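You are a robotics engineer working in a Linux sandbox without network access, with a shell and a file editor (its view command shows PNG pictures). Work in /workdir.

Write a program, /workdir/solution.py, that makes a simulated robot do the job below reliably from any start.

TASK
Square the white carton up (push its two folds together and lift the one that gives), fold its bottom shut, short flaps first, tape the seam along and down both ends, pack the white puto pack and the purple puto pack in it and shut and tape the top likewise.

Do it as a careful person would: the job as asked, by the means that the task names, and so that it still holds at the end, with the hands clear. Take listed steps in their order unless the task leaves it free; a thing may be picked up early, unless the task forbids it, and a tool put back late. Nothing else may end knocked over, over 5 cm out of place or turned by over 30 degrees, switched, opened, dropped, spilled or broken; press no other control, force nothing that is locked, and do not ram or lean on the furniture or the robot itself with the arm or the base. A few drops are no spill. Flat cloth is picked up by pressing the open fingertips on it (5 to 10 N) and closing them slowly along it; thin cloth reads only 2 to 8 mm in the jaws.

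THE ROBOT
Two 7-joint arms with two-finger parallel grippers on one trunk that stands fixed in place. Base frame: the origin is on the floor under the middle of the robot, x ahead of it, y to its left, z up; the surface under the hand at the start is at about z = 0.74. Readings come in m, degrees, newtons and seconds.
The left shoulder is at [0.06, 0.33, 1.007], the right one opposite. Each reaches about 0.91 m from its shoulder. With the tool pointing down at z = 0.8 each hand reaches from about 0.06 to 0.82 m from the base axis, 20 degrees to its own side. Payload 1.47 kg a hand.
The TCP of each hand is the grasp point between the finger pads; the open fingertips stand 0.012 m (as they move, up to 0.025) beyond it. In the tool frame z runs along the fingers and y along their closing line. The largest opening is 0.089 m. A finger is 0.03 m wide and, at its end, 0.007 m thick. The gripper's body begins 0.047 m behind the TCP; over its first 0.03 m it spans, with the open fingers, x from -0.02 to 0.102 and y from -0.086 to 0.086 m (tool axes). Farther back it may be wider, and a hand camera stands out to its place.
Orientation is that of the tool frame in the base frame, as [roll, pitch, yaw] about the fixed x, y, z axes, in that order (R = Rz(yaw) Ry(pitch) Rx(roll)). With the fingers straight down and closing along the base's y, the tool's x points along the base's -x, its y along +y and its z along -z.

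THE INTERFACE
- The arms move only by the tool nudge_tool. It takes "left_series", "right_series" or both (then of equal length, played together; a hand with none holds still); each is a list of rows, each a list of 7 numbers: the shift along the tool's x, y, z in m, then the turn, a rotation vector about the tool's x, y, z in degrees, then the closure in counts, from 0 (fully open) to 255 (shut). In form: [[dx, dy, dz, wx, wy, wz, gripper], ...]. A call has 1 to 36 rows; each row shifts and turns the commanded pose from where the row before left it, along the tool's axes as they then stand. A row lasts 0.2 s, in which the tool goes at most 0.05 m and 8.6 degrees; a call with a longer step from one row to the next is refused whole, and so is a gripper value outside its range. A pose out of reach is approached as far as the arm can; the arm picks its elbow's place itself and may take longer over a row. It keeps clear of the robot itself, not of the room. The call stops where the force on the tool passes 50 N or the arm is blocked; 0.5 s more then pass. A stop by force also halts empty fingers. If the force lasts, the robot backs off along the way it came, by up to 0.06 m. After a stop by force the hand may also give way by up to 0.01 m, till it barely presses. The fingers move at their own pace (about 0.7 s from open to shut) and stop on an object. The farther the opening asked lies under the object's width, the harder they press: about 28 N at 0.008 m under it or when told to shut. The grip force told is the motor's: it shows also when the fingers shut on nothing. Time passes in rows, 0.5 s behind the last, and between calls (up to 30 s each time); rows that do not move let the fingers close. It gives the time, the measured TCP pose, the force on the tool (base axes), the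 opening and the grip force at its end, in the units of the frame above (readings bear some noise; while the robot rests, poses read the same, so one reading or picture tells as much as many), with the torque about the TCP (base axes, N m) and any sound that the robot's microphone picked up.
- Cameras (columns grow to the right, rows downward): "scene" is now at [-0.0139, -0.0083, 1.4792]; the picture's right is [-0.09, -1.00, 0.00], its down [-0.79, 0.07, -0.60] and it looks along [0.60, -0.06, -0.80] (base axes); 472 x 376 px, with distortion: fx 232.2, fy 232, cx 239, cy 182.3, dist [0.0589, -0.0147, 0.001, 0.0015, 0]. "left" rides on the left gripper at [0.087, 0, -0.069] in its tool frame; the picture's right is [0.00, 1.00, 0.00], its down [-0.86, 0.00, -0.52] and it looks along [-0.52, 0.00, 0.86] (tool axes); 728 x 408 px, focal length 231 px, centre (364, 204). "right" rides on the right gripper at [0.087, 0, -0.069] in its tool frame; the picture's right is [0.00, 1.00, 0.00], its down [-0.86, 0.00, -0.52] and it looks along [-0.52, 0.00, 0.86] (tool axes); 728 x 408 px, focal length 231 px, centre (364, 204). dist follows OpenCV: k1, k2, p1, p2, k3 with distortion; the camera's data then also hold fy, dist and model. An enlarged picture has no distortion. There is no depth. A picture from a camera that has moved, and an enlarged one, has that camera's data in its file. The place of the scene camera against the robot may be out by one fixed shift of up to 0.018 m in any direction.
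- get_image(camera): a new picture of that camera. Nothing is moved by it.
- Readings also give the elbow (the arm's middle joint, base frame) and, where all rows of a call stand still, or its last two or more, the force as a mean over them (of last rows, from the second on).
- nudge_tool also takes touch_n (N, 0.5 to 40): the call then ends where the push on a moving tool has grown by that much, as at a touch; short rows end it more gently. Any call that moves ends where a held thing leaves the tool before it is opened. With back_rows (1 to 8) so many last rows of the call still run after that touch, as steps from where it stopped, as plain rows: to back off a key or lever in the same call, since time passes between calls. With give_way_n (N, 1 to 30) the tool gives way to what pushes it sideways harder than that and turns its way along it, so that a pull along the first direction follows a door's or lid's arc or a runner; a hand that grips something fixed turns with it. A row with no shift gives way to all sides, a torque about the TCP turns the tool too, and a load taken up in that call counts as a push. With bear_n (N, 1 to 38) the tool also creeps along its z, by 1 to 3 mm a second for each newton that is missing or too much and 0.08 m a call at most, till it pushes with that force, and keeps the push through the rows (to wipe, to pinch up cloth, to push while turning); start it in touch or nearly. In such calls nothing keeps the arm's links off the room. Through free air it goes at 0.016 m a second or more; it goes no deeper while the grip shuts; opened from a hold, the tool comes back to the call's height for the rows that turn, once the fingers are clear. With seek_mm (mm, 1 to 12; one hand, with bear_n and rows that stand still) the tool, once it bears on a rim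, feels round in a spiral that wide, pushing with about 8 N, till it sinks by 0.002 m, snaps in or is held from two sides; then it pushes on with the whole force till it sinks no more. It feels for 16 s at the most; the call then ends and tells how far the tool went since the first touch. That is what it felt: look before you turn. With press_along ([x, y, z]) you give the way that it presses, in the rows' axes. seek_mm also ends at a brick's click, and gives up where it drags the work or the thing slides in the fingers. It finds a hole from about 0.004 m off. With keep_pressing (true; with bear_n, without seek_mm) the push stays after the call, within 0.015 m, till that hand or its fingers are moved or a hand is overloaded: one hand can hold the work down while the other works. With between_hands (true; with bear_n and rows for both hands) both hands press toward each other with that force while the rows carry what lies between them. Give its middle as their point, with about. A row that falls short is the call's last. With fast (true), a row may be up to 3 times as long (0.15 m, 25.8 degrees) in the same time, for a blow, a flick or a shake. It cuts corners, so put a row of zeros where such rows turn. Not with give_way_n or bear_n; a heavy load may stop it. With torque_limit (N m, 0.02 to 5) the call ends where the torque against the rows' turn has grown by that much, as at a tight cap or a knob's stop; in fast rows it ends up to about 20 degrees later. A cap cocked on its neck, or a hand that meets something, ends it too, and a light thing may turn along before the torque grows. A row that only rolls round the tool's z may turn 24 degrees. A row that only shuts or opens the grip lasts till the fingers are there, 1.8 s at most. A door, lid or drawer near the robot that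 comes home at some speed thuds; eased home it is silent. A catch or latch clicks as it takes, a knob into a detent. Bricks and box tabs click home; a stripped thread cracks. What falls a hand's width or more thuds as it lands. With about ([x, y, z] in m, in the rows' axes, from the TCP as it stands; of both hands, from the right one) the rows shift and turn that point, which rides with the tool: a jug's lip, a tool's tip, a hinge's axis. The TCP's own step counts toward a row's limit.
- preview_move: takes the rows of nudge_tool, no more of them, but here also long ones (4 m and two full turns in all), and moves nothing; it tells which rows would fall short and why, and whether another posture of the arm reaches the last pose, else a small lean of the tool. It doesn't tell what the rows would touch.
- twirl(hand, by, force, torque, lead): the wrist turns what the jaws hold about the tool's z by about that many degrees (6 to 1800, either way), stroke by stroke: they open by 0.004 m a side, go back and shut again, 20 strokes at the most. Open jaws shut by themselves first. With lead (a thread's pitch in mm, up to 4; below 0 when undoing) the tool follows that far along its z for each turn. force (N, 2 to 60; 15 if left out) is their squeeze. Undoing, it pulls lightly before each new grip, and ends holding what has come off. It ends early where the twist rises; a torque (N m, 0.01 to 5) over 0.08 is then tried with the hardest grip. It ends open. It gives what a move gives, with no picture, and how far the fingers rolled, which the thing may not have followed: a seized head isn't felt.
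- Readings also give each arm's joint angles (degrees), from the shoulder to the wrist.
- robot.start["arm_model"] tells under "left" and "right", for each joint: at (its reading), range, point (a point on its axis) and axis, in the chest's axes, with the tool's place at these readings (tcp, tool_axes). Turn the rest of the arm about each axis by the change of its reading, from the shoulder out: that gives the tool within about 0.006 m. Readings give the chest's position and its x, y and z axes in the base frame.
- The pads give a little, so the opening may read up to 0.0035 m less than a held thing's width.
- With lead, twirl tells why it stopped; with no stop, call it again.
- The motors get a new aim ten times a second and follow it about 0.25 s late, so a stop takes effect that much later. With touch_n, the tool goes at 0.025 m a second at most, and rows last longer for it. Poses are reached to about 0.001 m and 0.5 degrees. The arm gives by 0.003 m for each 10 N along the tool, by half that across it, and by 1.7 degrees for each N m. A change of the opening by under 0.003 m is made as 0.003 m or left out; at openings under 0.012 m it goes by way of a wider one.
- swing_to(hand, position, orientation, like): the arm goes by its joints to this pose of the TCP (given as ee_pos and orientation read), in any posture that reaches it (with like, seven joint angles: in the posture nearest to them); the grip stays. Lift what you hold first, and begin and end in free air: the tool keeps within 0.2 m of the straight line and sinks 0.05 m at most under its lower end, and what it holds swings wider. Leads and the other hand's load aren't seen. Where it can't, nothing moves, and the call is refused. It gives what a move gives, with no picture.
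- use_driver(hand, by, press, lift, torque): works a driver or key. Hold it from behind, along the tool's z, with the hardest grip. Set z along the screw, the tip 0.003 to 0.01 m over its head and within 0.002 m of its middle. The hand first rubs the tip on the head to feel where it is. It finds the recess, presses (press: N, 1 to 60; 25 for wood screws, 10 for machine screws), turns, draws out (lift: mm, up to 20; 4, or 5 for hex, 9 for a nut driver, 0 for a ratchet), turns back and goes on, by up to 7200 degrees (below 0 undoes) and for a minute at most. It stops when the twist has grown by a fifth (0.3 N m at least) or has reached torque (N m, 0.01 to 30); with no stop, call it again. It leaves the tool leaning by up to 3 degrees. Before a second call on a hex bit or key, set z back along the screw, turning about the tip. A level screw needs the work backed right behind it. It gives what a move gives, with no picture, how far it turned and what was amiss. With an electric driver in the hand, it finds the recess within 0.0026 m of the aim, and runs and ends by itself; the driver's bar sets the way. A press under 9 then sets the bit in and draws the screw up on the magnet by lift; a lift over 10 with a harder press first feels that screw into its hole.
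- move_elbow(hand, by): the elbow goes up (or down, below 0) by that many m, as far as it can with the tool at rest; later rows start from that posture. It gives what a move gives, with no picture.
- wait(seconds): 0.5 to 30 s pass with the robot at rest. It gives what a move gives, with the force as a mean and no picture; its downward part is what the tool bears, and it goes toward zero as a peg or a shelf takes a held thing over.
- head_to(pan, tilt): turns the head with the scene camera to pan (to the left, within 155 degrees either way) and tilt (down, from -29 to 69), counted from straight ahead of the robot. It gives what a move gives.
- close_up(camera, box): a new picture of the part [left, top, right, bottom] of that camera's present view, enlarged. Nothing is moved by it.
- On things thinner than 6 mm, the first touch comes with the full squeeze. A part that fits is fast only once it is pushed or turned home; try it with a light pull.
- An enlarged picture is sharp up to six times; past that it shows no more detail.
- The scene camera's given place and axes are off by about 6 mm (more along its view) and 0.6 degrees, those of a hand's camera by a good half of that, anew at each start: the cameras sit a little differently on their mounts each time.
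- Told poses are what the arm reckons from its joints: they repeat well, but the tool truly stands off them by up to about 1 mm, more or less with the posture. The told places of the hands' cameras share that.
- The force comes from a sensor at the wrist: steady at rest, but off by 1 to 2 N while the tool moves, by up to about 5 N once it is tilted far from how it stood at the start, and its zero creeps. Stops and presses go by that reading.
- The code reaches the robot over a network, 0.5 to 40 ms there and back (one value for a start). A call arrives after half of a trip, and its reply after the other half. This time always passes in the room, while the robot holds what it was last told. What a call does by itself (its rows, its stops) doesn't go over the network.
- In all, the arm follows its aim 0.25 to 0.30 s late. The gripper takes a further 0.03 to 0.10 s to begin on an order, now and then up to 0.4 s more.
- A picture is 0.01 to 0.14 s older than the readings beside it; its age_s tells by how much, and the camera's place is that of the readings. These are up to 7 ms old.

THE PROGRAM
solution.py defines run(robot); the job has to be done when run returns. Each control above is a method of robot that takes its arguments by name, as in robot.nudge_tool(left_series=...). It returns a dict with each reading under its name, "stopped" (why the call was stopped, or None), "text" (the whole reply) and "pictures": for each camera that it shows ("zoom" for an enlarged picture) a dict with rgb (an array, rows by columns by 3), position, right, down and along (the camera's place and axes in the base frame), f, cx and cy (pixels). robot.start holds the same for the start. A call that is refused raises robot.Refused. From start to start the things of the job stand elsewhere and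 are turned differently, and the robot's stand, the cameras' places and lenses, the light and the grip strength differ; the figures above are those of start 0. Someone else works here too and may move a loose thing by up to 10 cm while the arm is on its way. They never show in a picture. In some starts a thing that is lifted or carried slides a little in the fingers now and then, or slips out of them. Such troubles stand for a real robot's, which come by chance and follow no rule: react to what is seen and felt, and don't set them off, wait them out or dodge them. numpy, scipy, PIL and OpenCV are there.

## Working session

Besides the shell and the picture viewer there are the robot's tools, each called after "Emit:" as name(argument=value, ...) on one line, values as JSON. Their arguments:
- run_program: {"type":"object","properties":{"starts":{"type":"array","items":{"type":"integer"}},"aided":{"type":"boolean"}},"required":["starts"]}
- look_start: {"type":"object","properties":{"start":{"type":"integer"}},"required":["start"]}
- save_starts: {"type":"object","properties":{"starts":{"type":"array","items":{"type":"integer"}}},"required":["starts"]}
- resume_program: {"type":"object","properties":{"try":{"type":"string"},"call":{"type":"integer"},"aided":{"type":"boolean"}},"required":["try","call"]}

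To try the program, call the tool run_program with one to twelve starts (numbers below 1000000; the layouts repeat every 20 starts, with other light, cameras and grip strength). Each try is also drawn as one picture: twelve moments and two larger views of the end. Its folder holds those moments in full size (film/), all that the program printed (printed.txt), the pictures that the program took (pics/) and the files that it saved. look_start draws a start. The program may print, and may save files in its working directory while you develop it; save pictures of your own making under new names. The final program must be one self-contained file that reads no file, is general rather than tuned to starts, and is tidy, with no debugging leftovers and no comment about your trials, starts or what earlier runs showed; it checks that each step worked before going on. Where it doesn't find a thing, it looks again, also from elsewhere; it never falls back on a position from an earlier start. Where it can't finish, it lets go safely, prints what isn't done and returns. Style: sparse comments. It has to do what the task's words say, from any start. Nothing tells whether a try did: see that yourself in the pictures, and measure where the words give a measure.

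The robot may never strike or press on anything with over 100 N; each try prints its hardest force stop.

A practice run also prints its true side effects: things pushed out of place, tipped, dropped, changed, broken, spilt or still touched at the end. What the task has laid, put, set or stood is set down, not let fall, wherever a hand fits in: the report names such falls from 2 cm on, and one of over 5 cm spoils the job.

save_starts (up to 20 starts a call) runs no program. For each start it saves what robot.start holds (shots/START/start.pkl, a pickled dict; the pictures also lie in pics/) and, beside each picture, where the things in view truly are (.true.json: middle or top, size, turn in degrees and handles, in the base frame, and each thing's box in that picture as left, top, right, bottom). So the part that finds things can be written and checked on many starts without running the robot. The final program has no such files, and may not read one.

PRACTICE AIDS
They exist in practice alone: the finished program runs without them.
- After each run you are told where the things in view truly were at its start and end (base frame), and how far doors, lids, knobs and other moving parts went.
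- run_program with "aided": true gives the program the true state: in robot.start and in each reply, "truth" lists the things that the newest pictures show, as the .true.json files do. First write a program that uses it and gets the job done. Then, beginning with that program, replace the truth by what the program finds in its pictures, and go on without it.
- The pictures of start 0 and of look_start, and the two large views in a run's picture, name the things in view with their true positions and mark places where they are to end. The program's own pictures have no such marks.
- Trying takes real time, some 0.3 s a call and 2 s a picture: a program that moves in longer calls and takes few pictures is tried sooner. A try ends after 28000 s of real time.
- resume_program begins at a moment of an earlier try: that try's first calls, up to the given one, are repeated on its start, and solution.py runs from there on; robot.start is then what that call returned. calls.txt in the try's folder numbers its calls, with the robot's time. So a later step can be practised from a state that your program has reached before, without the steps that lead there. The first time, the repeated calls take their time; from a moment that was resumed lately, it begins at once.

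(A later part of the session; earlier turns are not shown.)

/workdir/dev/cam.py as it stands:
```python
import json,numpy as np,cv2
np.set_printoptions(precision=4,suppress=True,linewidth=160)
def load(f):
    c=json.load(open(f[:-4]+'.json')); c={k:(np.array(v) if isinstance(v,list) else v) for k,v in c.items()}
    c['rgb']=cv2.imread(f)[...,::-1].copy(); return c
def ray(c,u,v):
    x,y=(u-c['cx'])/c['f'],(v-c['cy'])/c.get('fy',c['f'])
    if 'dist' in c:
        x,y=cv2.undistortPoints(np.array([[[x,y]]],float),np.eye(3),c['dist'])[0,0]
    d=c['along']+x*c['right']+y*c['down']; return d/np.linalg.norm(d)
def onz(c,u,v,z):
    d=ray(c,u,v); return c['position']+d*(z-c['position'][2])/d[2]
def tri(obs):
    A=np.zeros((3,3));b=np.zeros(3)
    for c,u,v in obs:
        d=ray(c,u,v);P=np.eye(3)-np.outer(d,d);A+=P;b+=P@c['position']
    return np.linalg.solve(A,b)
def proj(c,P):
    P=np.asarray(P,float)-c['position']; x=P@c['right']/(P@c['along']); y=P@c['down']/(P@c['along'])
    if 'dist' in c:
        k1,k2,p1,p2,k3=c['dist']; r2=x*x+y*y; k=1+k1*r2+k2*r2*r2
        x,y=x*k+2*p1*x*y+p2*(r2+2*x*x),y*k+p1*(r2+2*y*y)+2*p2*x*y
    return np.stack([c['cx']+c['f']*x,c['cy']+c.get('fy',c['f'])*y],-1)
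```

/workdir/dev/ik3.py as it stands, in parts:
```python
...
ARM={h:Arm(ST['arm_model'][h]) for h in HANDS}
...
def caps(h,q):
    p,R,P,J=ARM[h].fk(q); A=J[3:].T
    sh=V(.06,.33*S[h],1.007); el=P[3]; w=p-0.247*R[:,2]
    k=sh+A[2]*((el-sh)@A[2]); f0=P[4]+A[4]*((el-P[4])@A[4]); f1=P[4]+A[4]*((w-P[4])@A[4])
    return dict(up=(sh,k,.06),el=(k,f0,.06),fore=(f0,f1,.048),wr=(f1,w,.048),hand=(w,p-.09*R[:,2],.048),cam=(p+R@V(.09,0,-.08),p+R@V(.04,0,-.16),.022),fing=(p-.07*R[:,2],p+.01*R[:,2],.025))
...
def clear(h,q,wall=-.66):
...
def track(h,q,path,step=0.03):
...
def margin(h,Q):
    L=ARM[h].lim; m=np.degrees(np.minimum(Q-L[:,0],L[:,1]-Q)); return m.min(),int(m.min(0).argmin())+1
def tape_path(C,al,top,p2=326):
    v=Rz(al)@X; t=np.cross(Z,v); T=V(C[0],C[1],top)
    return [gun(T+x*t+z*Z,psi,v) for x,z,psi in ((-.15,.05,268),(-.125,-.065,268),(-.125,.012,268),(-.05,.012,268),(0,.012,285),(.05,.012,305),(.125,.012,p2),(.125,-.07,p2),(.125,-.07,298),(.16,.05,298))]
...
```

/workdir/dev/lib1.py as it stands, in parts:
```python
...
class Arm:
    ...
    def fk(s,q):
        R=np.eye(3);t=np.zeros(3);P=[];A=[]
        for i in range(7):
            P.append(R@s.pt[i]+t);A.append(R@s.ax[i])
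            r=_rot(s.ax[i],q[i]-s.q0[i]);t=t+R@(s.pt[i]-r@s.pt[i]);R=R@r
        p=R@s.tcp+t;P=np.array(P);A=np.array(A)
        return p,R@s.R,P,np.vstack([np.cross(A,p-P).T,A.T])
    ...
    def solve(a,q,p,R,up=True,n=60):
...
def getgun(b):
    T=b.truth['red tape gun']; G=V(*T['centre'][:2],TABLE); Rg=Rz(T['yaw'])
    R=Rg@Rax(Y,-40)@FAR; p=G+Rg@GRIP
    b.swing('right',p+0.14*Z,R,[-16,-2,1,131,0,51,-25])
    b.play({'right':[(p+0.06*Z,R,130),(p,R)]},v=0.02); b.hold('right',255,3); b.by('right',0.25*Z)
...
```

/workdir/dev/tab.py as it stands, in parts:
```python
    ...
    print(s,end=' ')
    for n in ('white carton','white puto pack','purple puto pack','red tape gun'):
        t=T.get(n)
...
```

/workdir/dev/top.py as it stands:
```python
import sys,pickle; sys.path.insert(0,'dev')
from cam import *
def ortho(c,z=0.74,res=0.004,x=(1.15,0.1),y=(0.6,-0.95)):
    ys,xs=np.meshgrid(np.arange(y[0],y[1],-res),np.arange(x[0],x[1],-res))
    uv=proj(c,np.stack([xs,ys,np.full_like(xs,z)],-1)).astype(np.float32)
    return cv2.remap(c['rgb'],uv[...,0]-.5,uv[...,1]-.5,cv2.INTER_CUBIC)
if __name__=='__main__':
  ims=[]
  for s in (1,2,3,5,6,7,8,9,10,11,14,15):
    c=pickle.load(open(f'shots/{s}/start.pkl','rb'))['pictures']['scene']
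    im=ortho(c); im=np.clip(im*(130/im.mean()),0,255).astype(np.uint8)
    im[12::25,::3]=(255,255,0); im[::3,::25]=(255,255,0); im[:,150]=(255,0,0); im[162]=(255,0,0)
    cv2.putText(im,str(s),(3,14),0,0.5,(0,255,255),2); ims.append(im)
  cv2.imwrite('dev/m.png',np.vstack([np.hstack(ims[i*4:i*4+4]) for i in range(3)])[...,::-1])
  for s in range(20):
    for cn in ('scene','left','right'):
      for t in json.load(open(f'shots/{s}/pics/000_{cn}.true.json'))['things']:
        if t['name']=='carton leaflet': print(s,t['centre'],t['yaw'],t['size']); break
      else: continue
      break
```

View /workdir/dev/m.png

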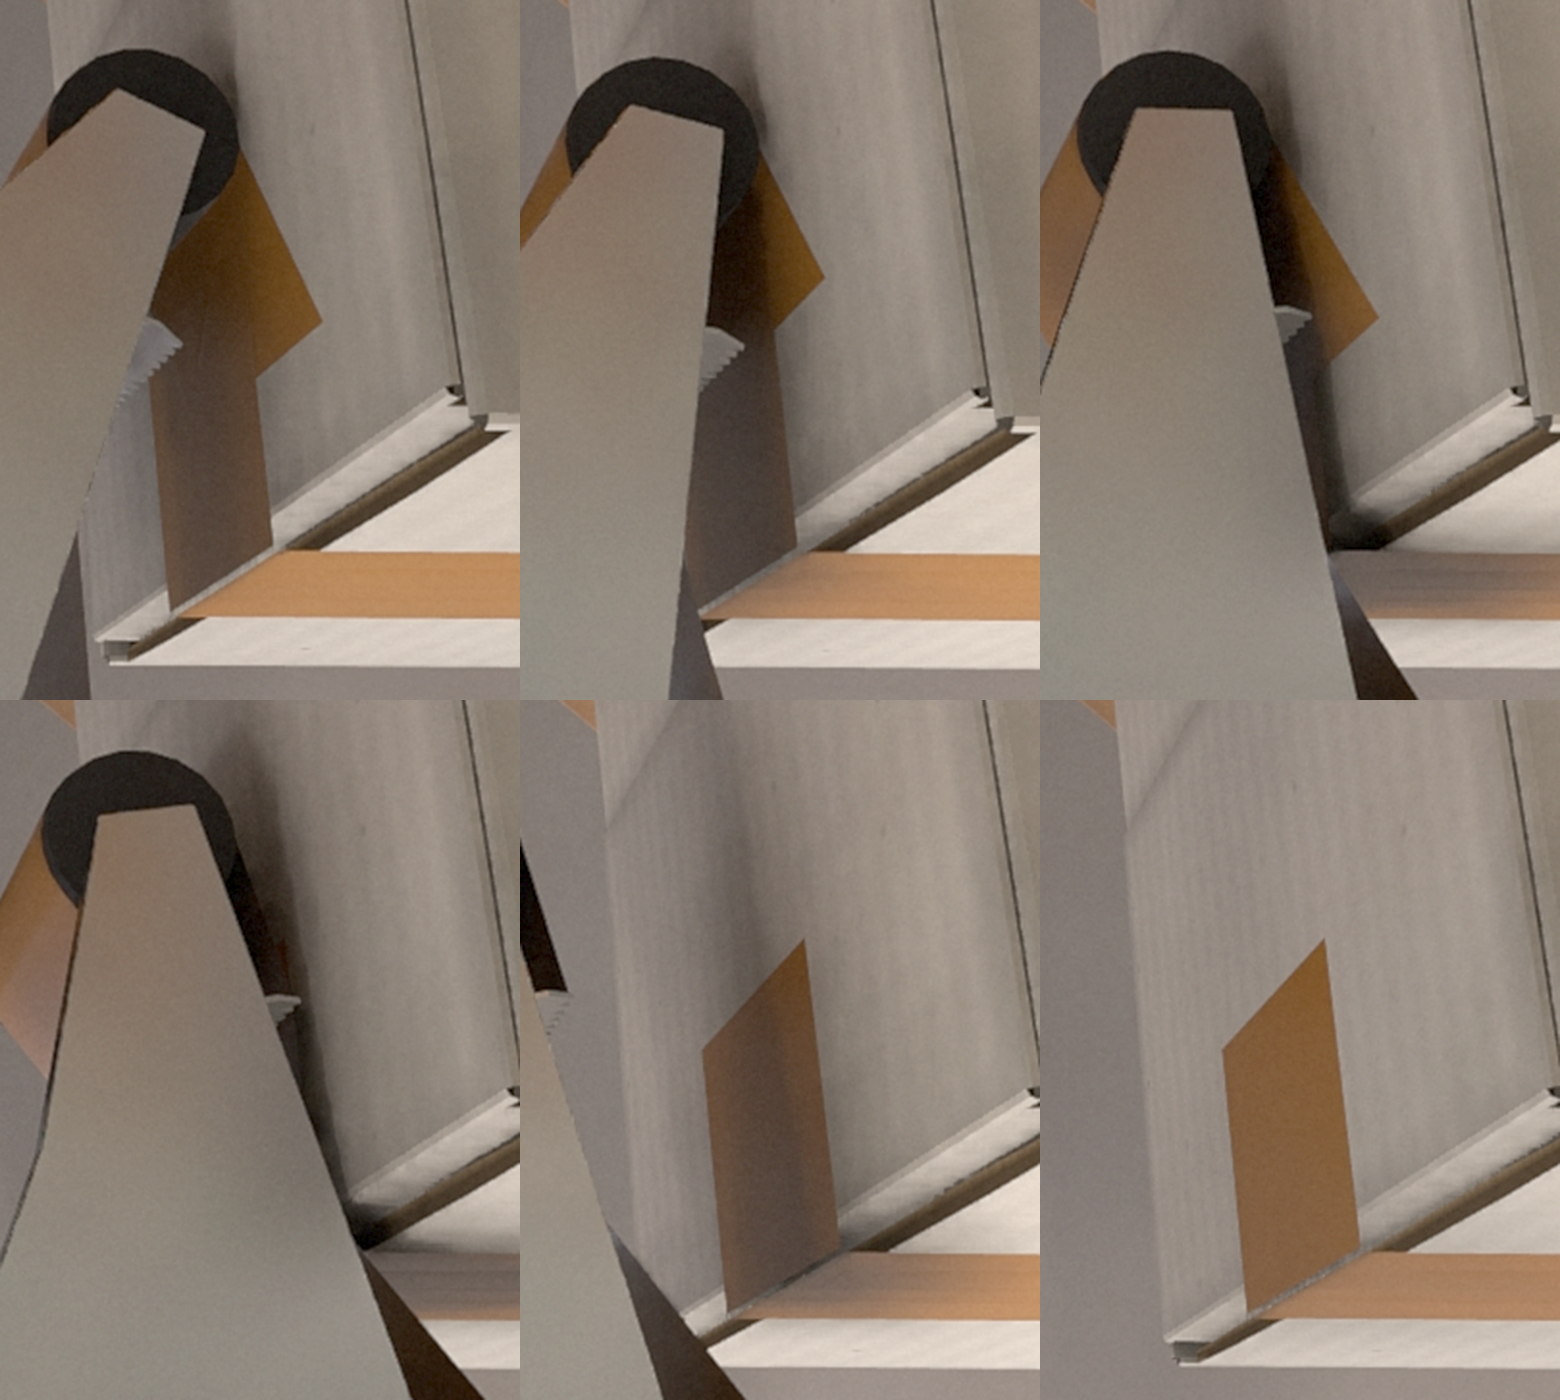

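```bash
cd /workdir
for r in 012 013 014 021 029; do echo "== $r"; sed -n '/^def run/,$p' runs/${r}_start6/solution.py; grep -v '^ *$' runs/${r}_start6/printed.txt | cut -c1-150 | tail -n 28; done
```

```text
== 012
def run(robot):
    b=Bot(robot)
    c=V(0.516,-0.015,TABLE); u=-Y; v=X
    lean=lambda s,a:frame(-Z*np.cos(np.radians(a))+s*u*np.sin(np.radians(a)),v)
    tip=lambda p,R:(p-R[:,2]*0.0245,R,255)
    A=c-0.111*u; B=c+0.262*u
    LL,LR,HR=8,10,0.0055
    b.play({'left':[tip(A-0.014*u+0.15*Z,lean(1,LL)),tip(A-0.014*u+0.012*Z,lean(1,LL))],'right':[tip(B+0.016*u+0.15*Z,lean(-1,LR)),tip(B+0.016*u+0.014*Z,lean(-1,LR))]})
    b.pic('scene')
    b.by('left',-0.03*Z,touch_n=3,v=0.004)
    b.by('right',-0.03*Z,touch_n=3,v=0.004); b.by('right',HR*Z)
    b.by('left',0.009*u,v=0.004)
    b.by('right',-0.03*u,touch_n=5,v=0.004); b.state()
    b.by('right',-0.004*u); b.state()
    b.by('right',0.012*Z); b.state()
    for i in range(9):
        b.by('right',-0.004*u+0.001*Z); print(b.force('left'),end=''); b.state()
        if b.truth['white carton left wall']['now']>5: break
18.5  l[0.516 0.112 0.775] F[ 0.2  0.1 -0.6] r[ 0.516 -0.297  0.779] F[-0.2  0.1  0. ]  
20.0  l[0.516 0.112 0.765] F[ 0.2  0.  -0.4] ERR[-0. -1. 19.] 0 row 5 (left hand): touch 
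21.7  r[ 0.516 -0.296  0.764] F[-0.3 -0.1  0.7] ERR[-0.  1. 16.] 0 row 6 (right hand): touch 
23.2  r[ 0.516 -0.298  0.77 ] F[-0.3  0.  -0.1]  
24.4  l[0.516 0.104 0.765] F[0.  0.6 0.2]  
26.4  r[ 0.517 -0.282  0.77 ] F[ 0.  -0.7 -0.1] ERR[  1. -15.   0.] 0 row 7 (right hand): touch 
     lw=2 None None None ?
27.2  r[ 0.516 -0.28   0.77 ] F[ 0.1 -4.6  0.1] ERR[-1. -2.  0.] 0  
     lw=2 None None None ?
28.0  r[ 0.516 -0.279  0.781] F[-0.2 -3.3 -0.4] ERR[-1. -2. -1.] 0  
     lw=2 None None None ?
28.7  r[ 0.516 -0.278  0.783] F[ 0.1 -5.6 -0.4] ERR[-1. -4. -1.] 0  
[-0.2  5.1  0.5]     lw=2 None None None ?
29.5  r[ 0.516 -0.275  0.784] F[-0.1 -8.6  0.1] ERR[-1. -5. -1.] 0  
[0.  7.8 0.9]     lw=2 None None None ?
30.2  r[ 0.516 -0.272  0.785] F[  0.2 -10.4   0.3] ERR[-1. -7. -0.] 0  
[0.1 9.7 1.6]     lw=8 None None None ?
== 013
def run(robot):
    b=Bot(robot)
    u=-Y; v=X
    lean=lambda s,a:frame(-Z*np.cos(np.radians(a))+s*u*np.sin(np.radians(a)),v)
    tip=lambda p,R:(p-R[:,2]*0.0245,R,255)
    p0=b.cmd['right'][0]; a0=np.radians(8)
    b.play({'right':[(p0+0.15*((np.cos(r)-np.cos(a0))*u+(np.sin(r)-np.sin(a0))*Z)+k*u,None) for r,k in zip(np.radians([15,25,35,45]),(0.004,0.01,0.012,0.014))]},v=0.01); b.state()
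    b.sync('left'); b.sync('right')
    A=V(0.516,0.094,TABLE)
    def st(s,th,ll,hl=0.003,sq=0):
        t=np.radians(th); d=np.cos(t)*u+np.sin(t)*Z
        return tip(A+s*u-0.006*u+hl*Z,lean(1,ll)),tip(A+(s+0.223+0.008-sq)*u+0.15*d-0.007*Z+max(0,th-90)*0.0002*u,lean(-1,10))
    def go(*S):
        P=[st(*s) for s in S]; b.play({'left':[p[0] for p in P],'right':[p[1] for p in P]},v=0.01,w=3,tag=str(S[-1][1])); b.state()
    go((0.01,50,20,0.005)); b.pic('scene')
    go((0.02,70,35,0.008),(0.03,90,45,0.012))
    for th in (70,55,40,25): go((0.03,th,45,0.012))
    go(*[(0.03,th,45,0.012) for th in (45,60,75,90)],(0.03,102,58,0.025),(0.03,115,68,0.036))
    b.pic('scene',[200,110,400,270])
    for th in (100,85,70,55,40): go((0.03,th,68,0.036))
    b.pic('scene',[200,110,400,270])
33.0  r[ 0.515 -0.239  0.87 ] F[ 0.  -3.4  0.3] ERR[-1.  5.  0.] 1  
     lw=44 None None None ?
34.5 50 l[0.517 0.098 0.769] F[0.4 5.3 2.9] r[ 0.517 -0.248  0.872] F[ 0.  -3.1  0.4]  
     lw=45 None None None ?
37.1 90 l[0.517 0.09  0.768] F[ 0.9  7.  -1.9] ERR[ 1.  3. -1.] 0 r[ 0.52  -0.17   0.914] F[ 0.  -2.8 12.5] ERR[4. 1. 7.] 1  
     lw=87 None None None ?
38.9 70 l[0.516 0.086 0.769] F[ 1.1  2.6 -0.1] r[ 0.519 -0.224  0.901] F[ 1.7 -3.8  5.5] ERR[ 3. -1.  3.] 1  
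     lw=66 None None None ?
40.3 55 l[0.515 0.085 0.769] F[0.5 0.4 0.5] ERR[-1. -3. -1.] 0 r[ 0.516 -0.256  0.88 ] F[-0.7 -1.2  0.5]  
     lw=50 None None None ?
41.6 40 l[0.516 0.085 0.768] F[ 0.4 -0.3 -0.9] ERR[-1. -3. -1.] 0 r[ 0.516 -0.286  0.852] F[ 0.6  0.2 -0.2]  
     lw=28 None None None ?
43.0 25 l[0.516 0.085 0.768] F[ 0.6 -0.1 -0.9] ERR[-1. -3. -1.] 0 r[ 0.517 -0.306  0.819] F[ 0.  -0.1  0. ]  
     lw=28 None None None ?
48.9 115 l[0.515 0.091 0.785] F[ 0.8 -0.4 -1.1] ERR[-1. -2. -1.] 0 r[ 0.516 -0.112  0.893] F[ 0.2  0.2 -0.1]  
     lw=28 None None None ?
50.3 100 l[0.515 0.091 0.785] F[ 0.7 -0.5 -1. ] ERR[-1. -2. -1.] 0 r[ 0.516 -0.146  0.904] F[ 0.1  0.  -0.1]  
     lw=28 [0.517, -0.039, 0.741] -90.0 0 
51.6 85 l[0.515 0.091 0.785] F[ 0.8 -0.5 -1.1] ERR[-1. -2. -1.] 0 r[ 0.516 -0.183  0.906] F[ 0.2  0.  -0.1]  
     lw=28 [0.517, -0.039, 0.741] -90.0 0 
53.0 70 l[0.515 0.091 0.785] F[ 0.7 -0.5 -1. ] ERR[-1. -2. -1.] 0 r[ 0.516 -0.222  0.897] F[ 0.1 -0.1 -0.4]  
     lw=28 [0.517, -0.039, 0.741] -90.0 0 
54.3 55 l[0.515 0.091 0.785] F[ 0.7 -0.6 -1.1] ERR[-1. -2. -1.] 0 r[ 0.516 -0.256  0.879] F[ 0.1  0.1 -0.3]  
     lw=28 [0.517, -0.039, 0.741] -90.0 0 
55.7 40 l[0.515 0.091 0.785] F[ 0.8 -0.6 -1.1] ERR[-1. -2. -1.] 0 r[ 0.517 -0.286  0.853] F[-0.2 -0.1  0. ]  
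     lw=28 [0.517, -0.039, 0.741] -90.0 0 
== 014
def run(robot):
    b=Bot(robot)
    u=-Y; v=X
    b.by('left',0.03*Y); b.go('left',[0.45,0.3,1.0],frame(-Z,X)); b.pic('scene'); b.state()
    p0=b.cmd['right'][0]; a0=np.radians(87)
    def arc(t): r=np.radians(t); return p0+0.15*((np.cos(r)-np.cos(a0))*u+(np.sin(r)-np.sin(a0))*Z)+0.003*Z*min(1,(t-87)/20)+0.004*Z*np.clip((t-110)/40,0,1)
    prev=87
    for th in (100,115,130,145,160,170):
        b.play({'right':[(arc(t),None) for t in np.linspace(prev,th,4)[1:]]},v=0.01,tag=str(th)); b.state(); prev=th
    b.pic('scene',[150,110,350,270]); b.state()
    b.by('right',-0.03*Z,touch_n=8,v=0.004); b.state()
    for th in (160,145,130,115,100,85,70):
        b.play({'right':[(arc(t)+0.02*V(0,-np.sin(np.radians(t)),-np.cos(np.radians(t)))*min(1,(170-t)/30),None) for t in np.linspace(prev,th,4)[1:]]},v=0.01,tag=str(th)); b.state(); prev=th
    b.by('right',V(0,-0.05,0.05)); b.state()
    robot.wait(seconds=20)
    b.pic('scene',[150,110,350,270]); b.state()
45.5 130 r[ 0.516 -0.066  0.876] F[-0.2 -0.4  0.5] ERR[-4.  0. -8.] 1  
     lw=128 [0.518, -0.03, 0.741] -90.0 0 
47.3 145 r[ 0.52  -0.043  0.861] F[-3.8 -8.1 21.2] ERR[ 0. -3.  4.] 0  
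     lw=135 [0.521, -0.018, 0.741] -90.0 0 
48.8 160 r[ 0.525 -0.033  0.859] F[-0.2  0.5  0.9] ERR[  6. -11.  36.] 1 row 5 (right hand): the force on the tool passed its limit at 59 N (the readi
     lw=135 [0.527, -0.002, 0.741] -90.0 0 
50.3 170 r[ 0.532 -0.026  0.854] F[-0.6 -0.5  2.3] ERR[ 13. -11.  56.] 2 row 6 (right hand): the force on the tool passed its limit at 64 N (the readi
     lw=135 [0.532, 0.01, 0.741] -90.0 0 
     lw=135 [0.532, 0.01, 0.741] -90.0 0 
51.5  r[ 0.532 -0.027  0.852] F[-0.4 -0.4  0.2] ERR[-0. -1. 28.] 0 row 3 (right hand): touch 
     lw=135 [0.531, 0.012, 0.741] -90.0 0 
53.1 160 r[ 0.534 -0.025  0.845] F[-0.1 -0.2  0.6] ERR[15. -1. 16.] 1 row 6 (right hand): the force on the tool passed its limit at 54 N (the readings
     lw=135 [0.532, 0.02, 0.741] -90.0 0 
54.8 145 r[ 0.52 -0.05  0.87] F[-0.1 -0.4 -0.5]  
     lw=116 [0.531, 0.024, 0.741] -91.0 0 
56.6 130 r[ 0.519 -0.082  0.897] F[-0.1 -0.4 -0.1]  
     lw=100 [0.531, 0.024, 0.741] -91.0 0 
58.3 115 r[ 0.518 -0.118  0.912] F[ 0.1  0.  -0.2]  
     lw=91 [0.531, 0.024, 0.741] -91.0 0 
60.1 100 r[ 0.519 -0.157  0.917] F[ 0.2  0.2 -0.2]  
     lw=91 [0.531, 0.024, 0.741] -91.0 0 
61.8 85 r[ 0.518 -0.196  0.911] F[-0.1  0.  -0.3]  
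     lw=91 [0.531, 0.024, 0.741] -91.0 0 
63.6 70 r[ 0.518 -0.233  0.895] F[ 0.  -0.1 -0.2]  
     lw=91 [0.531, 0.024, 0.741] -91.0 0 
64.5  r[ 0.518 -0.282  0.945] F[-0.2  0.5 -0.4]  
     lw=91 [0.531, 0.024, 0.741] -91.0 0 
     lw=91 [0.531, 0.024, 0.741] -91.0 0 
== 021
def run(robot):
    b=Bot(robot)
    C=V(0.531,0.024,TABLE+0.075); u=Rz(-91)@-X; a=Rz(-1)@X
    d=unit(a-Z); S={'left':1,'right':-1}
    for h in HANDS:
        p,R=pinch(C+0.12*Z,u,d,S[h],0.15); b.swing(h,p,R,[0,0,0,120,0,60,-90*S[h]])
    b.play({h:[(*pinch(C,u,d,S[h],0.125),110)] for h in HANDS})
    b.play({h:[pinch(C,u,d,S[h],0.10)] for h in HANDS},touch_n=3,v=0.004)
    b.play({h:[(b.cmd[h][0]-S[h]*u*0.003,None)] for h in HANDS})
    b.pic('scene',[170,100,330,227]); b.state()
    P0={h:b.cmd[h] for h in HANDS}
    def carry(C1,R): return {h:(C1+R@(P0[h][0]-C),R@P0[h][1]) for h in HANDS}
    def seq(L): return {h:[carry(*k)[h] for k in L] for h in HANDS}
    W=V(0.5,-0.05,TABLE+0.125)
    b.play(seq([(C+0.1*Z,np.eye(3))]),v=0.02)
    b.pic('scene',[170,100,330,227]); b.state()
    b.play(seq([(C+0.1*Z+(W+0.05*Z-C-0.1*Z)*k/18,Rax(u,5*k)) for k in range(1,19)]),w=5.1)
    print(b.joints('left'),b.joints('right'))
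    b.pic('scene',[170,100,330,227]); b.state()
    b.play(seq([(W+0.008*Z,Rax(u,90))]),v=0.02)
    b.play(seq([(W-0.002*Z,Rax(u,90))]),v=0.003,touch_n=2)
    b.play({h:[(b.cmd[h][0]+S[h]*u*0.03,None)] for h in HANDS},v=0.005)
    b.pic('scene',[170,100,330,227]); b.state()
    for n,t in b.truth.items():
        if 'carton' in n: print(n,n in b.fresh,{k:v for k,v in t.items() if k in ('centre','top','pivot','axis','yaw','tilt','now')})
87.8 swing left [0.5241 0.1978 0.945 ] like [ 10. -11.   4. 145.  99.  22.   1.] got [  9. -11.   5. 145.  98.  22.   2.] elb [0.0538, 0.327, 1.305] 
90.5 swing right [ 0.5181 -0.15    0.9447] like [ 43.  -9. -18. 141. 113.  10.  -7.] got [ 43.  -9. -19. 141. 113.  10.  -7.] elb [0.0728, -0.3401, 1.
91.9  l[0.524 0.173 0.824] F[ 0.7 -0.5 -0.5] r[ 0.52  -0.125  0.825] F[-0.4 -0.1 -0.9]  
93.5  l[0.524 0.162 0.824] F[ 0.4  0.3 -0.4] ERR[ 0. 14. -0.] 1 r[ 0.519 -0.113  0.825] F[-0.3 -0.9 -0.8] ERR[ -0. -13.   0.] 0 row 6 (left hand): tou
94.3  l[0.524 0.162 0.824] F[0.  3.9 0.1] ERR[0. 3. 0.] 0 r[ 0.519 -0.113  0.825] F[-0.3 -4.2 -0.3] ERR[-0. -3.  0.] 0  
     lw=90 [0.531, 0.024, 0.741] -91.0 0 
95.8  l[0.524 0.161 0.924] F[ 0.3  3.2 -1.2] ERR[ 0.  3. -0.] 0 r[ 0.52  -0.113  0.924] F[-0.6 -4.2 -1.3] ERR[ 0. -3. -1.] 0  
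     lw=90 [0.531, 0.024, 0.841] -91.0 0 
100.0  l[0.511 0.087 0.925] F[ 0.   4.5 -1.1] ERR[-0.  3.  1.] 0 r[ 0.507 -0.187  0.924] F[-0.1 -4.6 -0.7] ERR[ 0. -3. -0.] 1  
[  5.9  36.9   7.1  80.9  33.5  98.8 108.3] [ 18.3  34.6 -23.4  86.   40.7 107.7  93. ]
     lw=90 [0.426, -0.049, 0.916] -91.0 91 
101.2  l[0.512 0.087 0.883] F[ 0.   4.2 -1.1] ERR[-0.  3.  0.] 0 r[ 0.507 -0.187  0.881] F[-0.4 -4.  -0.5] ERR[ 0. -3. -1.] 0  
102.6  l[0.511 0.088 0.877] F[-0.2  3.5 -0.8] ERR[-1.  3.  5.] 0 r[ 0.507 -0.187  0.876] F[-0.4 -3.3 -1.1] ERR[-0. -3.  3.] 1 row 4 (left hand): touch
104.3  l[0.512 0.114 0.876] F[ 0.   0.2 -0.6] ERR[ 0. -3. -1.] 0 r[ 0.506 -0.214  0.876] F[-0.3  0.  -0.7] ERR[0. 3. 1.] 1  
     lw=89 [0.425, -0.048, 0.865] -91.0 90 
white carton True {'centre': [0.425, -0.048, 0.865], 'yaw': -91.0, 'tilt': 90}
white carton inside True {'top': [0.502, -0.049, 0.91], 'yaw': -91.0}
white carton right wall True {'centre': [0.5, -0.162, 0.865], 'axis': [0.0, 0.0, 1.0], 'pivot': [0.425, -0.158, 0.865], 'now': 89.3}
white carton left bottom flap True {'centre': [0.504, 0.061, 0.95], 'axis': [1.0, -0.03, 0.0], 'pivot': [0.504, 0.061, 0.912], 'now': -0.0}
white carton right bottom flap True {'centre': [0.5, -0.162, 0.95], 'axis': [-1.0, 0.03, 0.0], 'pivot': [0.5, -0.162, 0.912], 'now': -0.0}
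white carton right top flap True {'centre': [0.5, -0.162, 0.781], 'axis': [1.0, -0.03, 0.0], 'pivot': [0.5, -0.162, 0.819], 'now': -0.0}
white carton left wall True {'centre': [0.504, 0.061, 0.865], 'axis': [0.0, 0.0, 1.0], 'pivot': [0.579, 0.058, 0.865], 'now': 89.3}
white carton back bottom flap True {'centre': [0.578, -0.052, 0.953], 'axis': [-0.02, -1.0, 0.0], 'pivot': [0.578, -0.052, 0.915], 'now': 0.0}
white carton left top flap True {'centre': [0.504, 0.061, 0.781], 'axis': [-1.0, 0.03, 0.0], 'pivot': [0.504, 0.061, 0.819], 'now': -0.0}
white carton back wall True {'centre': [0.578, -0.052, 0.865], 'axis': [0.0, 0.0, 1.0], 'pivot': [0.575, -0.162, 0.865], 'now': 90.7}
white carton back top flap True {'centre': [0.577, -0.052, 0.778], 'axis': [0.02, 1.0, 0.0], 'pivot': [0.578, -0.052, 0.816], 'now': 1.2}
white carton front bottom flap True {'centre': [0.425, -0.048, 0.953], 'axis': [0.02, 1.0, 0.0], 'pivot': [0.425, -0.048, 0.915], 'now': 0.2}
white carton front top flap True {'centre': [0.425, -0.048, 0.778], 'axis': [-0.02, -1.0, 0.0], 'pivot': [0.425, -0.048, 0.816], 'now': 0.2}
== 029
def run(robot):
    b=Bot(robot); st(b)
    C,v=carton(b); t=np.cross(Z,v); print(C,v)
    H={h:C+S[h]*v*0.0765+0.05*Z for h in HANDS}
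    R=frame(-Z-0.1*v,v); P=C+0.025*v+0.0485*Z-0.0123*R[:,2]
    b.play({'left':[(P+0.12*Z,R,0),(P+0.05*Z,R,0)],'right':[edge(H['right'],-v,0,pre=-0.03),(*edge(H['right'],-v,0,pre=-0.015),255)]})
    b.go('left',P-0.01*Z,v=0.01); st(b)
    b.play({'right':[edge(H['right'],-v,0,pre=0.003)]},v=0.004); st(b)
    for ths in ((5,10),(15,20),(25,30),(35,40)):
        b.play({'right':[edge(H['right'],-v,a,pre=0.003) for a in ths]},v=0.004); st(b)
    b.by('left',0.12*Z+0.03*v); st(b)
    for ths in ((50,60),(70,80,88)):
        b.play({'right':[edge(H['right'],-v,a,pre=0.003,r=0.0755-0.035*(a-40)/48) for a in ths]},v=0.008); st(b)
     lb=64 rb=66 lw=87 [0.445, -0.143, 0.865] -39.0 90 
[ 0.4965 -0.086   0.865 ] [0.6293 0.7771 0.    ]
136.3  l[ 0.512 -0.066  0.976] F[ 0.   0.1 -0.1] r[ 0.439 -0.156  1.028] F[-0.1 -0.3 -0.3]  
138.0  l[ 0.512 -0.065  0.916] F[0.2 0.1 2.3]  
     lb=100 rb=99 lw=87 [0.445, -0.143, 0.865] -39.0 90 
139.6  r[ 0.444 -0.15   1.014] F[-1.1  0.1  4.3] ERR[-0.  1.  3.] 0  
     lb=100 rb=100 lw=87 [0.445, -0.143, 0.865] -39.0 90 
140.9  r[ 0.452 -0.141  1.013] F[-1.7 -1.   5.3] ERR[-0. -0.  4.] 0  
     fb=10 lb=100 rb=99 lw=87 [0.446, -0.143, 0.865] -39.0 90 
142.3  r[ 0.46  -0.131  1.01 ] F[-1.9 -1.4  6. ] ERR[-0.  0.  4.] 0  
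     fb=19 lb=100 rb=99 bt=2 lw=87 [0.447, -0.141, 0.865] -39.0 90 
143.7  r[ 0.468 -0.121  1.005] F[-0.8 -0.5  5.7] ERR[0. 0. 5.] 0  
     fb=29 lb=100 rb=99 bt=2 lw=87 [0.447, -0.141, 0.865] -39.0 90 
145.1  r[ 0.474 -0.113  0.998] F[ 0.6 -0.7  5.9] ERR[0. 1. 5.] 0  
     fb=39 lb=100 rb=100 bt=2 lw=87 [0.447, -0.142, 0.865] -39.0 90 
146.5  l[ 0.531 -0.042  1.036] F[ 0.   0.  -0.7]  
     fb=40 lb=89 rb=83 bt=2 lw=87 [0.447, -0.142, 0.865] -39.0 90 
147.8  r[ 0.478 -0.109  0.969] F[0.5 0.  3.7] ERR[1. 1. 4.] 0  
     fb=64 lb=89 rb=87 ft=2 lw=87 [0.444, -0.145, 0.865] -39.0 90 
149.6  r[ 0.47  -0.118  0.943] F[0.6 1.2 8.7] ERR[1. 2. 7.] 1  
     fb=90 lb=90 rb=90 ft=10 lw=87 [0.437, -0.153, 0.864] -39.0 90 
```

```bash
cd /workdir; head -8 runs/014_start6/printed.txt | cut -c1-140; cat > dev/lay.py <<'E'
import sys,pickle,json,glob; sys.path.insert(0,'dev')
from cam import *
from top import ortho
def truth(s):
    T={}
    for f in glob.glob(f'shots/{s}/pics/*.true.json'):
        for t in json.load(open(f))['things']: T[t['name']]=t
    return T
if __name__=='__main__':
  ims=[]; res=0.004; x=(1.05,0.1); y=(0.75,-0.85)
  for s in range(20):
    T=truth(s); I=T.get('white carton inside')
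    c=pickle.load(open(f'shots/{s}/start.pkl','rb'))['pictures']['scene']
    im=ortho(c,res=res,x=x,y=y); im=np.clip(im*(120/im.mean()),0,255).astype(np.uint8)
    px=lambda p:(int((y[0]-p[1])/res),int((x[0]-p[0])/res))
    def box(p,yaw,a,b,col):
        e=np.array([np.cos(np.radians(yaw)),np.sin(np.radians(yaw))]); n=np.array([-e[1],e[0]])
        cv2.polylines(im,[np.array([px(np.array(p[:2])+i*e+j*n) for i,j in ((a[0],b[0]),(a[1],b[0]),(a[1],b[1]),(a[0],b[1]))])],True,col)
    lw=T.get('white carton left wall'); bw=T.get('white carton back wall')
    if lw and bw:
        d=np.array(bw['centre'])-lw['centre']; yaw=np.degrees(np.arctan2(d[1],d[0])); box(lw['centre'],yaw,(-.075,.297),(-.125,.125),(255,0,255))
        print(s,np.round(np.array(lw['centre'])+d*0.111/0.185,3)[:2],round(yaw))
    for n in ('white puto pack','purple puto pack'): box(T[n]['centre'],T[n]['yaw'],(-.098,.098),(-.028,.028),(0,255,255))
    if 'red tape gun' in T: box(T['red tape gun']['centre'],T['red tape gun']['yaw'],(-.154,.154),(-.063,.063),(255,0,0))
    im[12::25,::5]=(255,255,0); im[::5,12::25]=(255,255,0); im[::2,187]=(255,0,0); im[137,::2]=(255,0,0)
    cv2.putText(im,str(s),(3,14),0,0.5,(0,255,255),2); ims.append(im)
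  cv2.imwrite('dev/m.png',np.vstack([np.hstack(ims[i*4:i*4+4]) for i in range(5)])[...,::-1])
E
python3 dev/lay.py | tr '\n' ';'
```

```text
38.0  l[0.515 0.115 0.768] F[ 0.9 -0.1 -0.8] ERR[-2. -6.  0.] 1  
40.3  l[0.45  0.296 1.   ] F[-0.3  0.4 -0.1] ERR[-0. -4. -0.] 1  
     lw=87 [0.518, -0.042, 0.741] -89.0 0 
42.1 100 r[ 0.519 -0.135  0.913] F[1.4 0.7 9.3] ERR[-1.  2. -1.] 0  
     lw=101 [0.518, -0.042, 0.741] -89.0 0 
43.8 115 r[ 0.516 -0.099  0.896] F[-0.1 -0.4 -0.1] ERR[-4. -0. -8.] 1  
     lw=114 [0.517, -0.034, 0.741] -90.0 0 
45.5 130 r[ 0.516 -0.066  0.876] F[-0.2 -0.4  0.5] ERR[-4.  0. -8.] 1  
0 [ 0.469 -0.227] -102;1 [ 0.481 -0.172] -73;2 [ 0.38  -0.306] -117;3 [ 0.366 -0.091] -90;4 [ 0.471 -0.131] -113;5 [ 0.348 -0.247] -100;6 [ 0.516 -0.091] -90;7 [ 0.52 -0.12] -103;8 [ 0.502 -0.196] -65;9 [ 0.59  -0.243] -84;10 [ 0.541 -0.106] -106;11 [ 0.367 -0.197] -111;12 [ 0.39  -0.213] -100;13 [ 0.401 -0.137] -117;14 [ 0.405 -0.278] -16;15 [ 0.583 -0.152] -99;16 [ 0.516 -0.141] -90;17 [ 0.516 -0.252] -101;18 [ 0.464 -0.15 ] -91;19 [ 0.492 -0.173] -118;
```

View /workdir/dev/m.png

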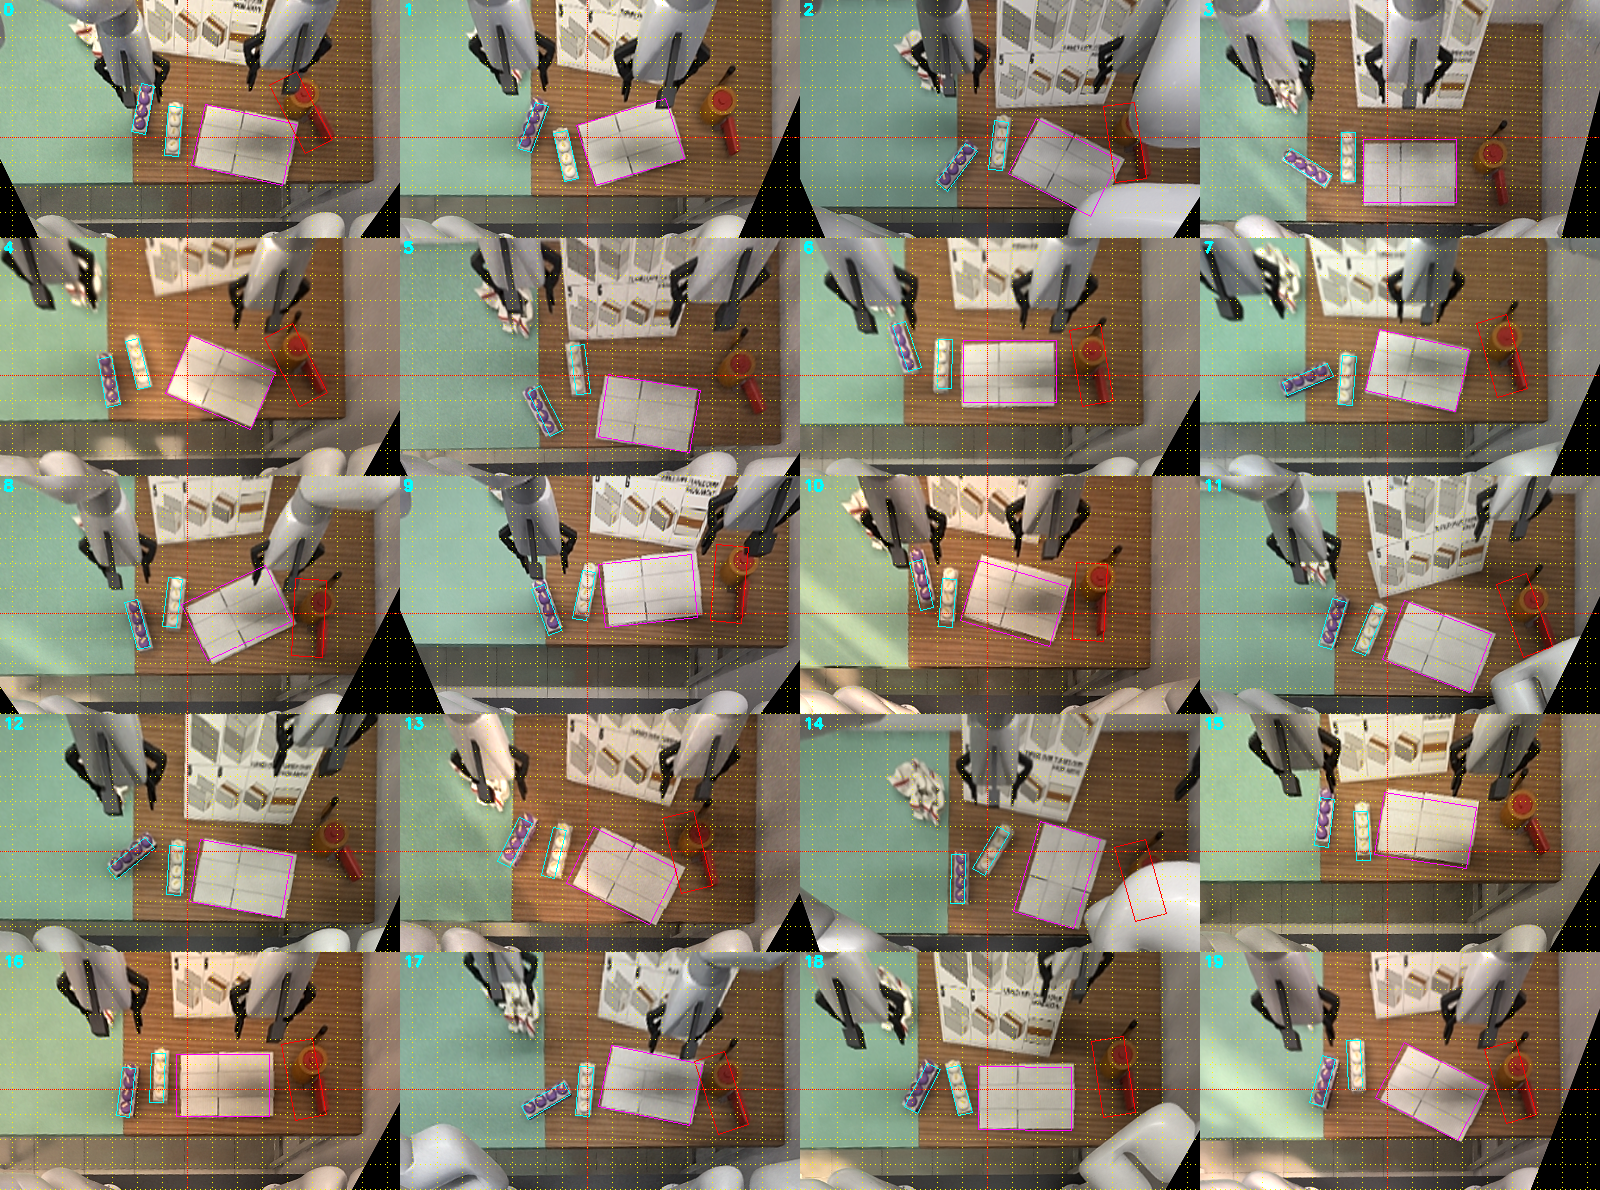

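```bash
cd /workdir; cat > dev/ik4.py <<'E'
import sys; sys.path.insert(0,'dev')
from ik3 import *
def family(h,p,R,q0,n=14,d=0.12):
    a=ARM[h]; q=np.radians(a.solve(q0,p,R,False)[0]); out=[q]
    for sg in (1,-1):
        k=q.copy(); N0=np.linalg.svd(a.fk(k)[3])[2][-1]*sg
        for i in range(n):
            N=np.linalg.svd(a.fk(k)[3])[2][-1]; N*=np.sign(N@N0); N0=N
            k,e=a.solve(np.degrees(k+d*N),p,R,False,5); k=np.radians(k)
            if e>1e-3: break
            out.append(k) if sg>0 else out.insert(0,k)
    return out
if __name__=='__main__':
  print(caps('right',np.radians([103.7,-62,-89.9,121.4,19.8,44.7,-114.7]))['el'])
  for x in (.40,.45,.50):
   for y in (-.15,-.11):
    for top in (.9165,.843):
      path=tape_path((x,y),0,top); res=[]
      for q in family('right',*path[0],[42,-67,-23,144,-42,62,-148]):
        Q,w=track('right',q,path)
        m,j=margin('right',Q); c=min(clear('right',k,-.62) for k in Q[::2])
        res.append((min(m/400,c[0],0.06-w*5),m,j,c,np.degrees(q).round(),np.degrees(Q[-8]).round(),caps('right',q)['el'][0]))
      b=max(res,key=lambda a:a[0])
      print(x,y,top,f'{b[0]:.3f} J{b[2]} {b[1]:.0f} {b[3][0]:.3f} {b[3][1]}',b[4],b[5],b[6].round(2),flush=True)
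E
python3 dev/ik4.py | tr -s ' '
```

```text
(array([ 0.1213, -0.5813, 1.1445]), array([ 0.2253, -0.616 , 1.1757]), 0.06)
0.4 -0.15 0.9165 0.034 J4 16 0.053 el-wall [ 34. -65. -20. 145. -35. 57. -153.] [ 35. 22. 44. 99. -64. 96. -105.] [-0.16 -0.48 1.13]
0.4 -0.15 0.843 0.020 J4 8 0.034 el-wall [ 34. -70. -27. 157. -45. 51. -148.] [ 45. 24. 31. 104. -63. 89. -98.] [-0.17 -0.49 1.11]
0.4 -0.11 0.9165 0.029 J4 17 0.047 el-wall [ 39. -63. -17. 145. -37. 58. -145.] [ 46. 28. 35. 89. -64. 99. -106.] [-0.14 -0.49 1.14]
0.4 -0.11 0.843 0.023 J4 9 0.029 el-wall [ 40. -68. -23. 157. -46. 52. -139.] [ 54. 30. 24. 94. -62. 91. -100.] [-0.15 -0.5 1.12]
0.45 -0.15 0.9165 0.040 J4 24 0.041 el-wall [ 41. -56. -27. 140. -41. 53. -150.] [ 49. 21. 21. 96. -61. 88. -111.] [-0.12 -0.49 1.17]
0.45 -0.15 0.843 0.034 J4 14 0.092 fore-base [ 24. -52. -23. 153. -32. 35. -158.] [ 31. 32. 44. 99. -72. 92. -100.] [-0.15 -0.42 1.19]
0.45 -0.11 0.9165 0.031 J4 25 0.039 el-wall [ 46. -54. -25. 140. -43. 54. -142.] [ 57. 28. 15. 85. -60. 90. -113.] [-0.11 -0.5 1.18]
0.45 -0.11 0.843 0.031 J4 18 0.042 el-wall [ 42. -56. -30. 151. -50. 44. -138.] [ 59. 32. 12. 90. -60. 85. -106.] [-0.12 -0.49 1.17]
0.5 -0.15 0.9165 0.040 J7 25 0.053 el-wall [ 45. -47. -33. 134. -42. 47. -150.] [ 55. 24. 8. 90. -59. 82. -116.] [-0.09 -0.48 1.21]
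0.5 -0.15 0.843 0.036 J7 16 0.128 el-wall [ 25. -40. -25. 147. -30. 28. -159.] [ 34. 33. 35. 94. -73. 87. -105.] [-0.11 -0.41 1.23]
0.5 -0.11 0.9165 0.024 J7 31 0.055 el-wall [ 49. -45. -31. 134. -44. 49. -143.] [ 62. 32. 2. 79. -57. 84. -118.] [-0.08 -0.49 1.21]
0.5 -0.11 0.843 0.027 J4 28 0.059 el-wall [ 46. -45. -36. 144. -52. 38. -138.] [ 63. 36. -0. 84. -57. 79. -112.] [-0.08 -0.48 1.22]
```

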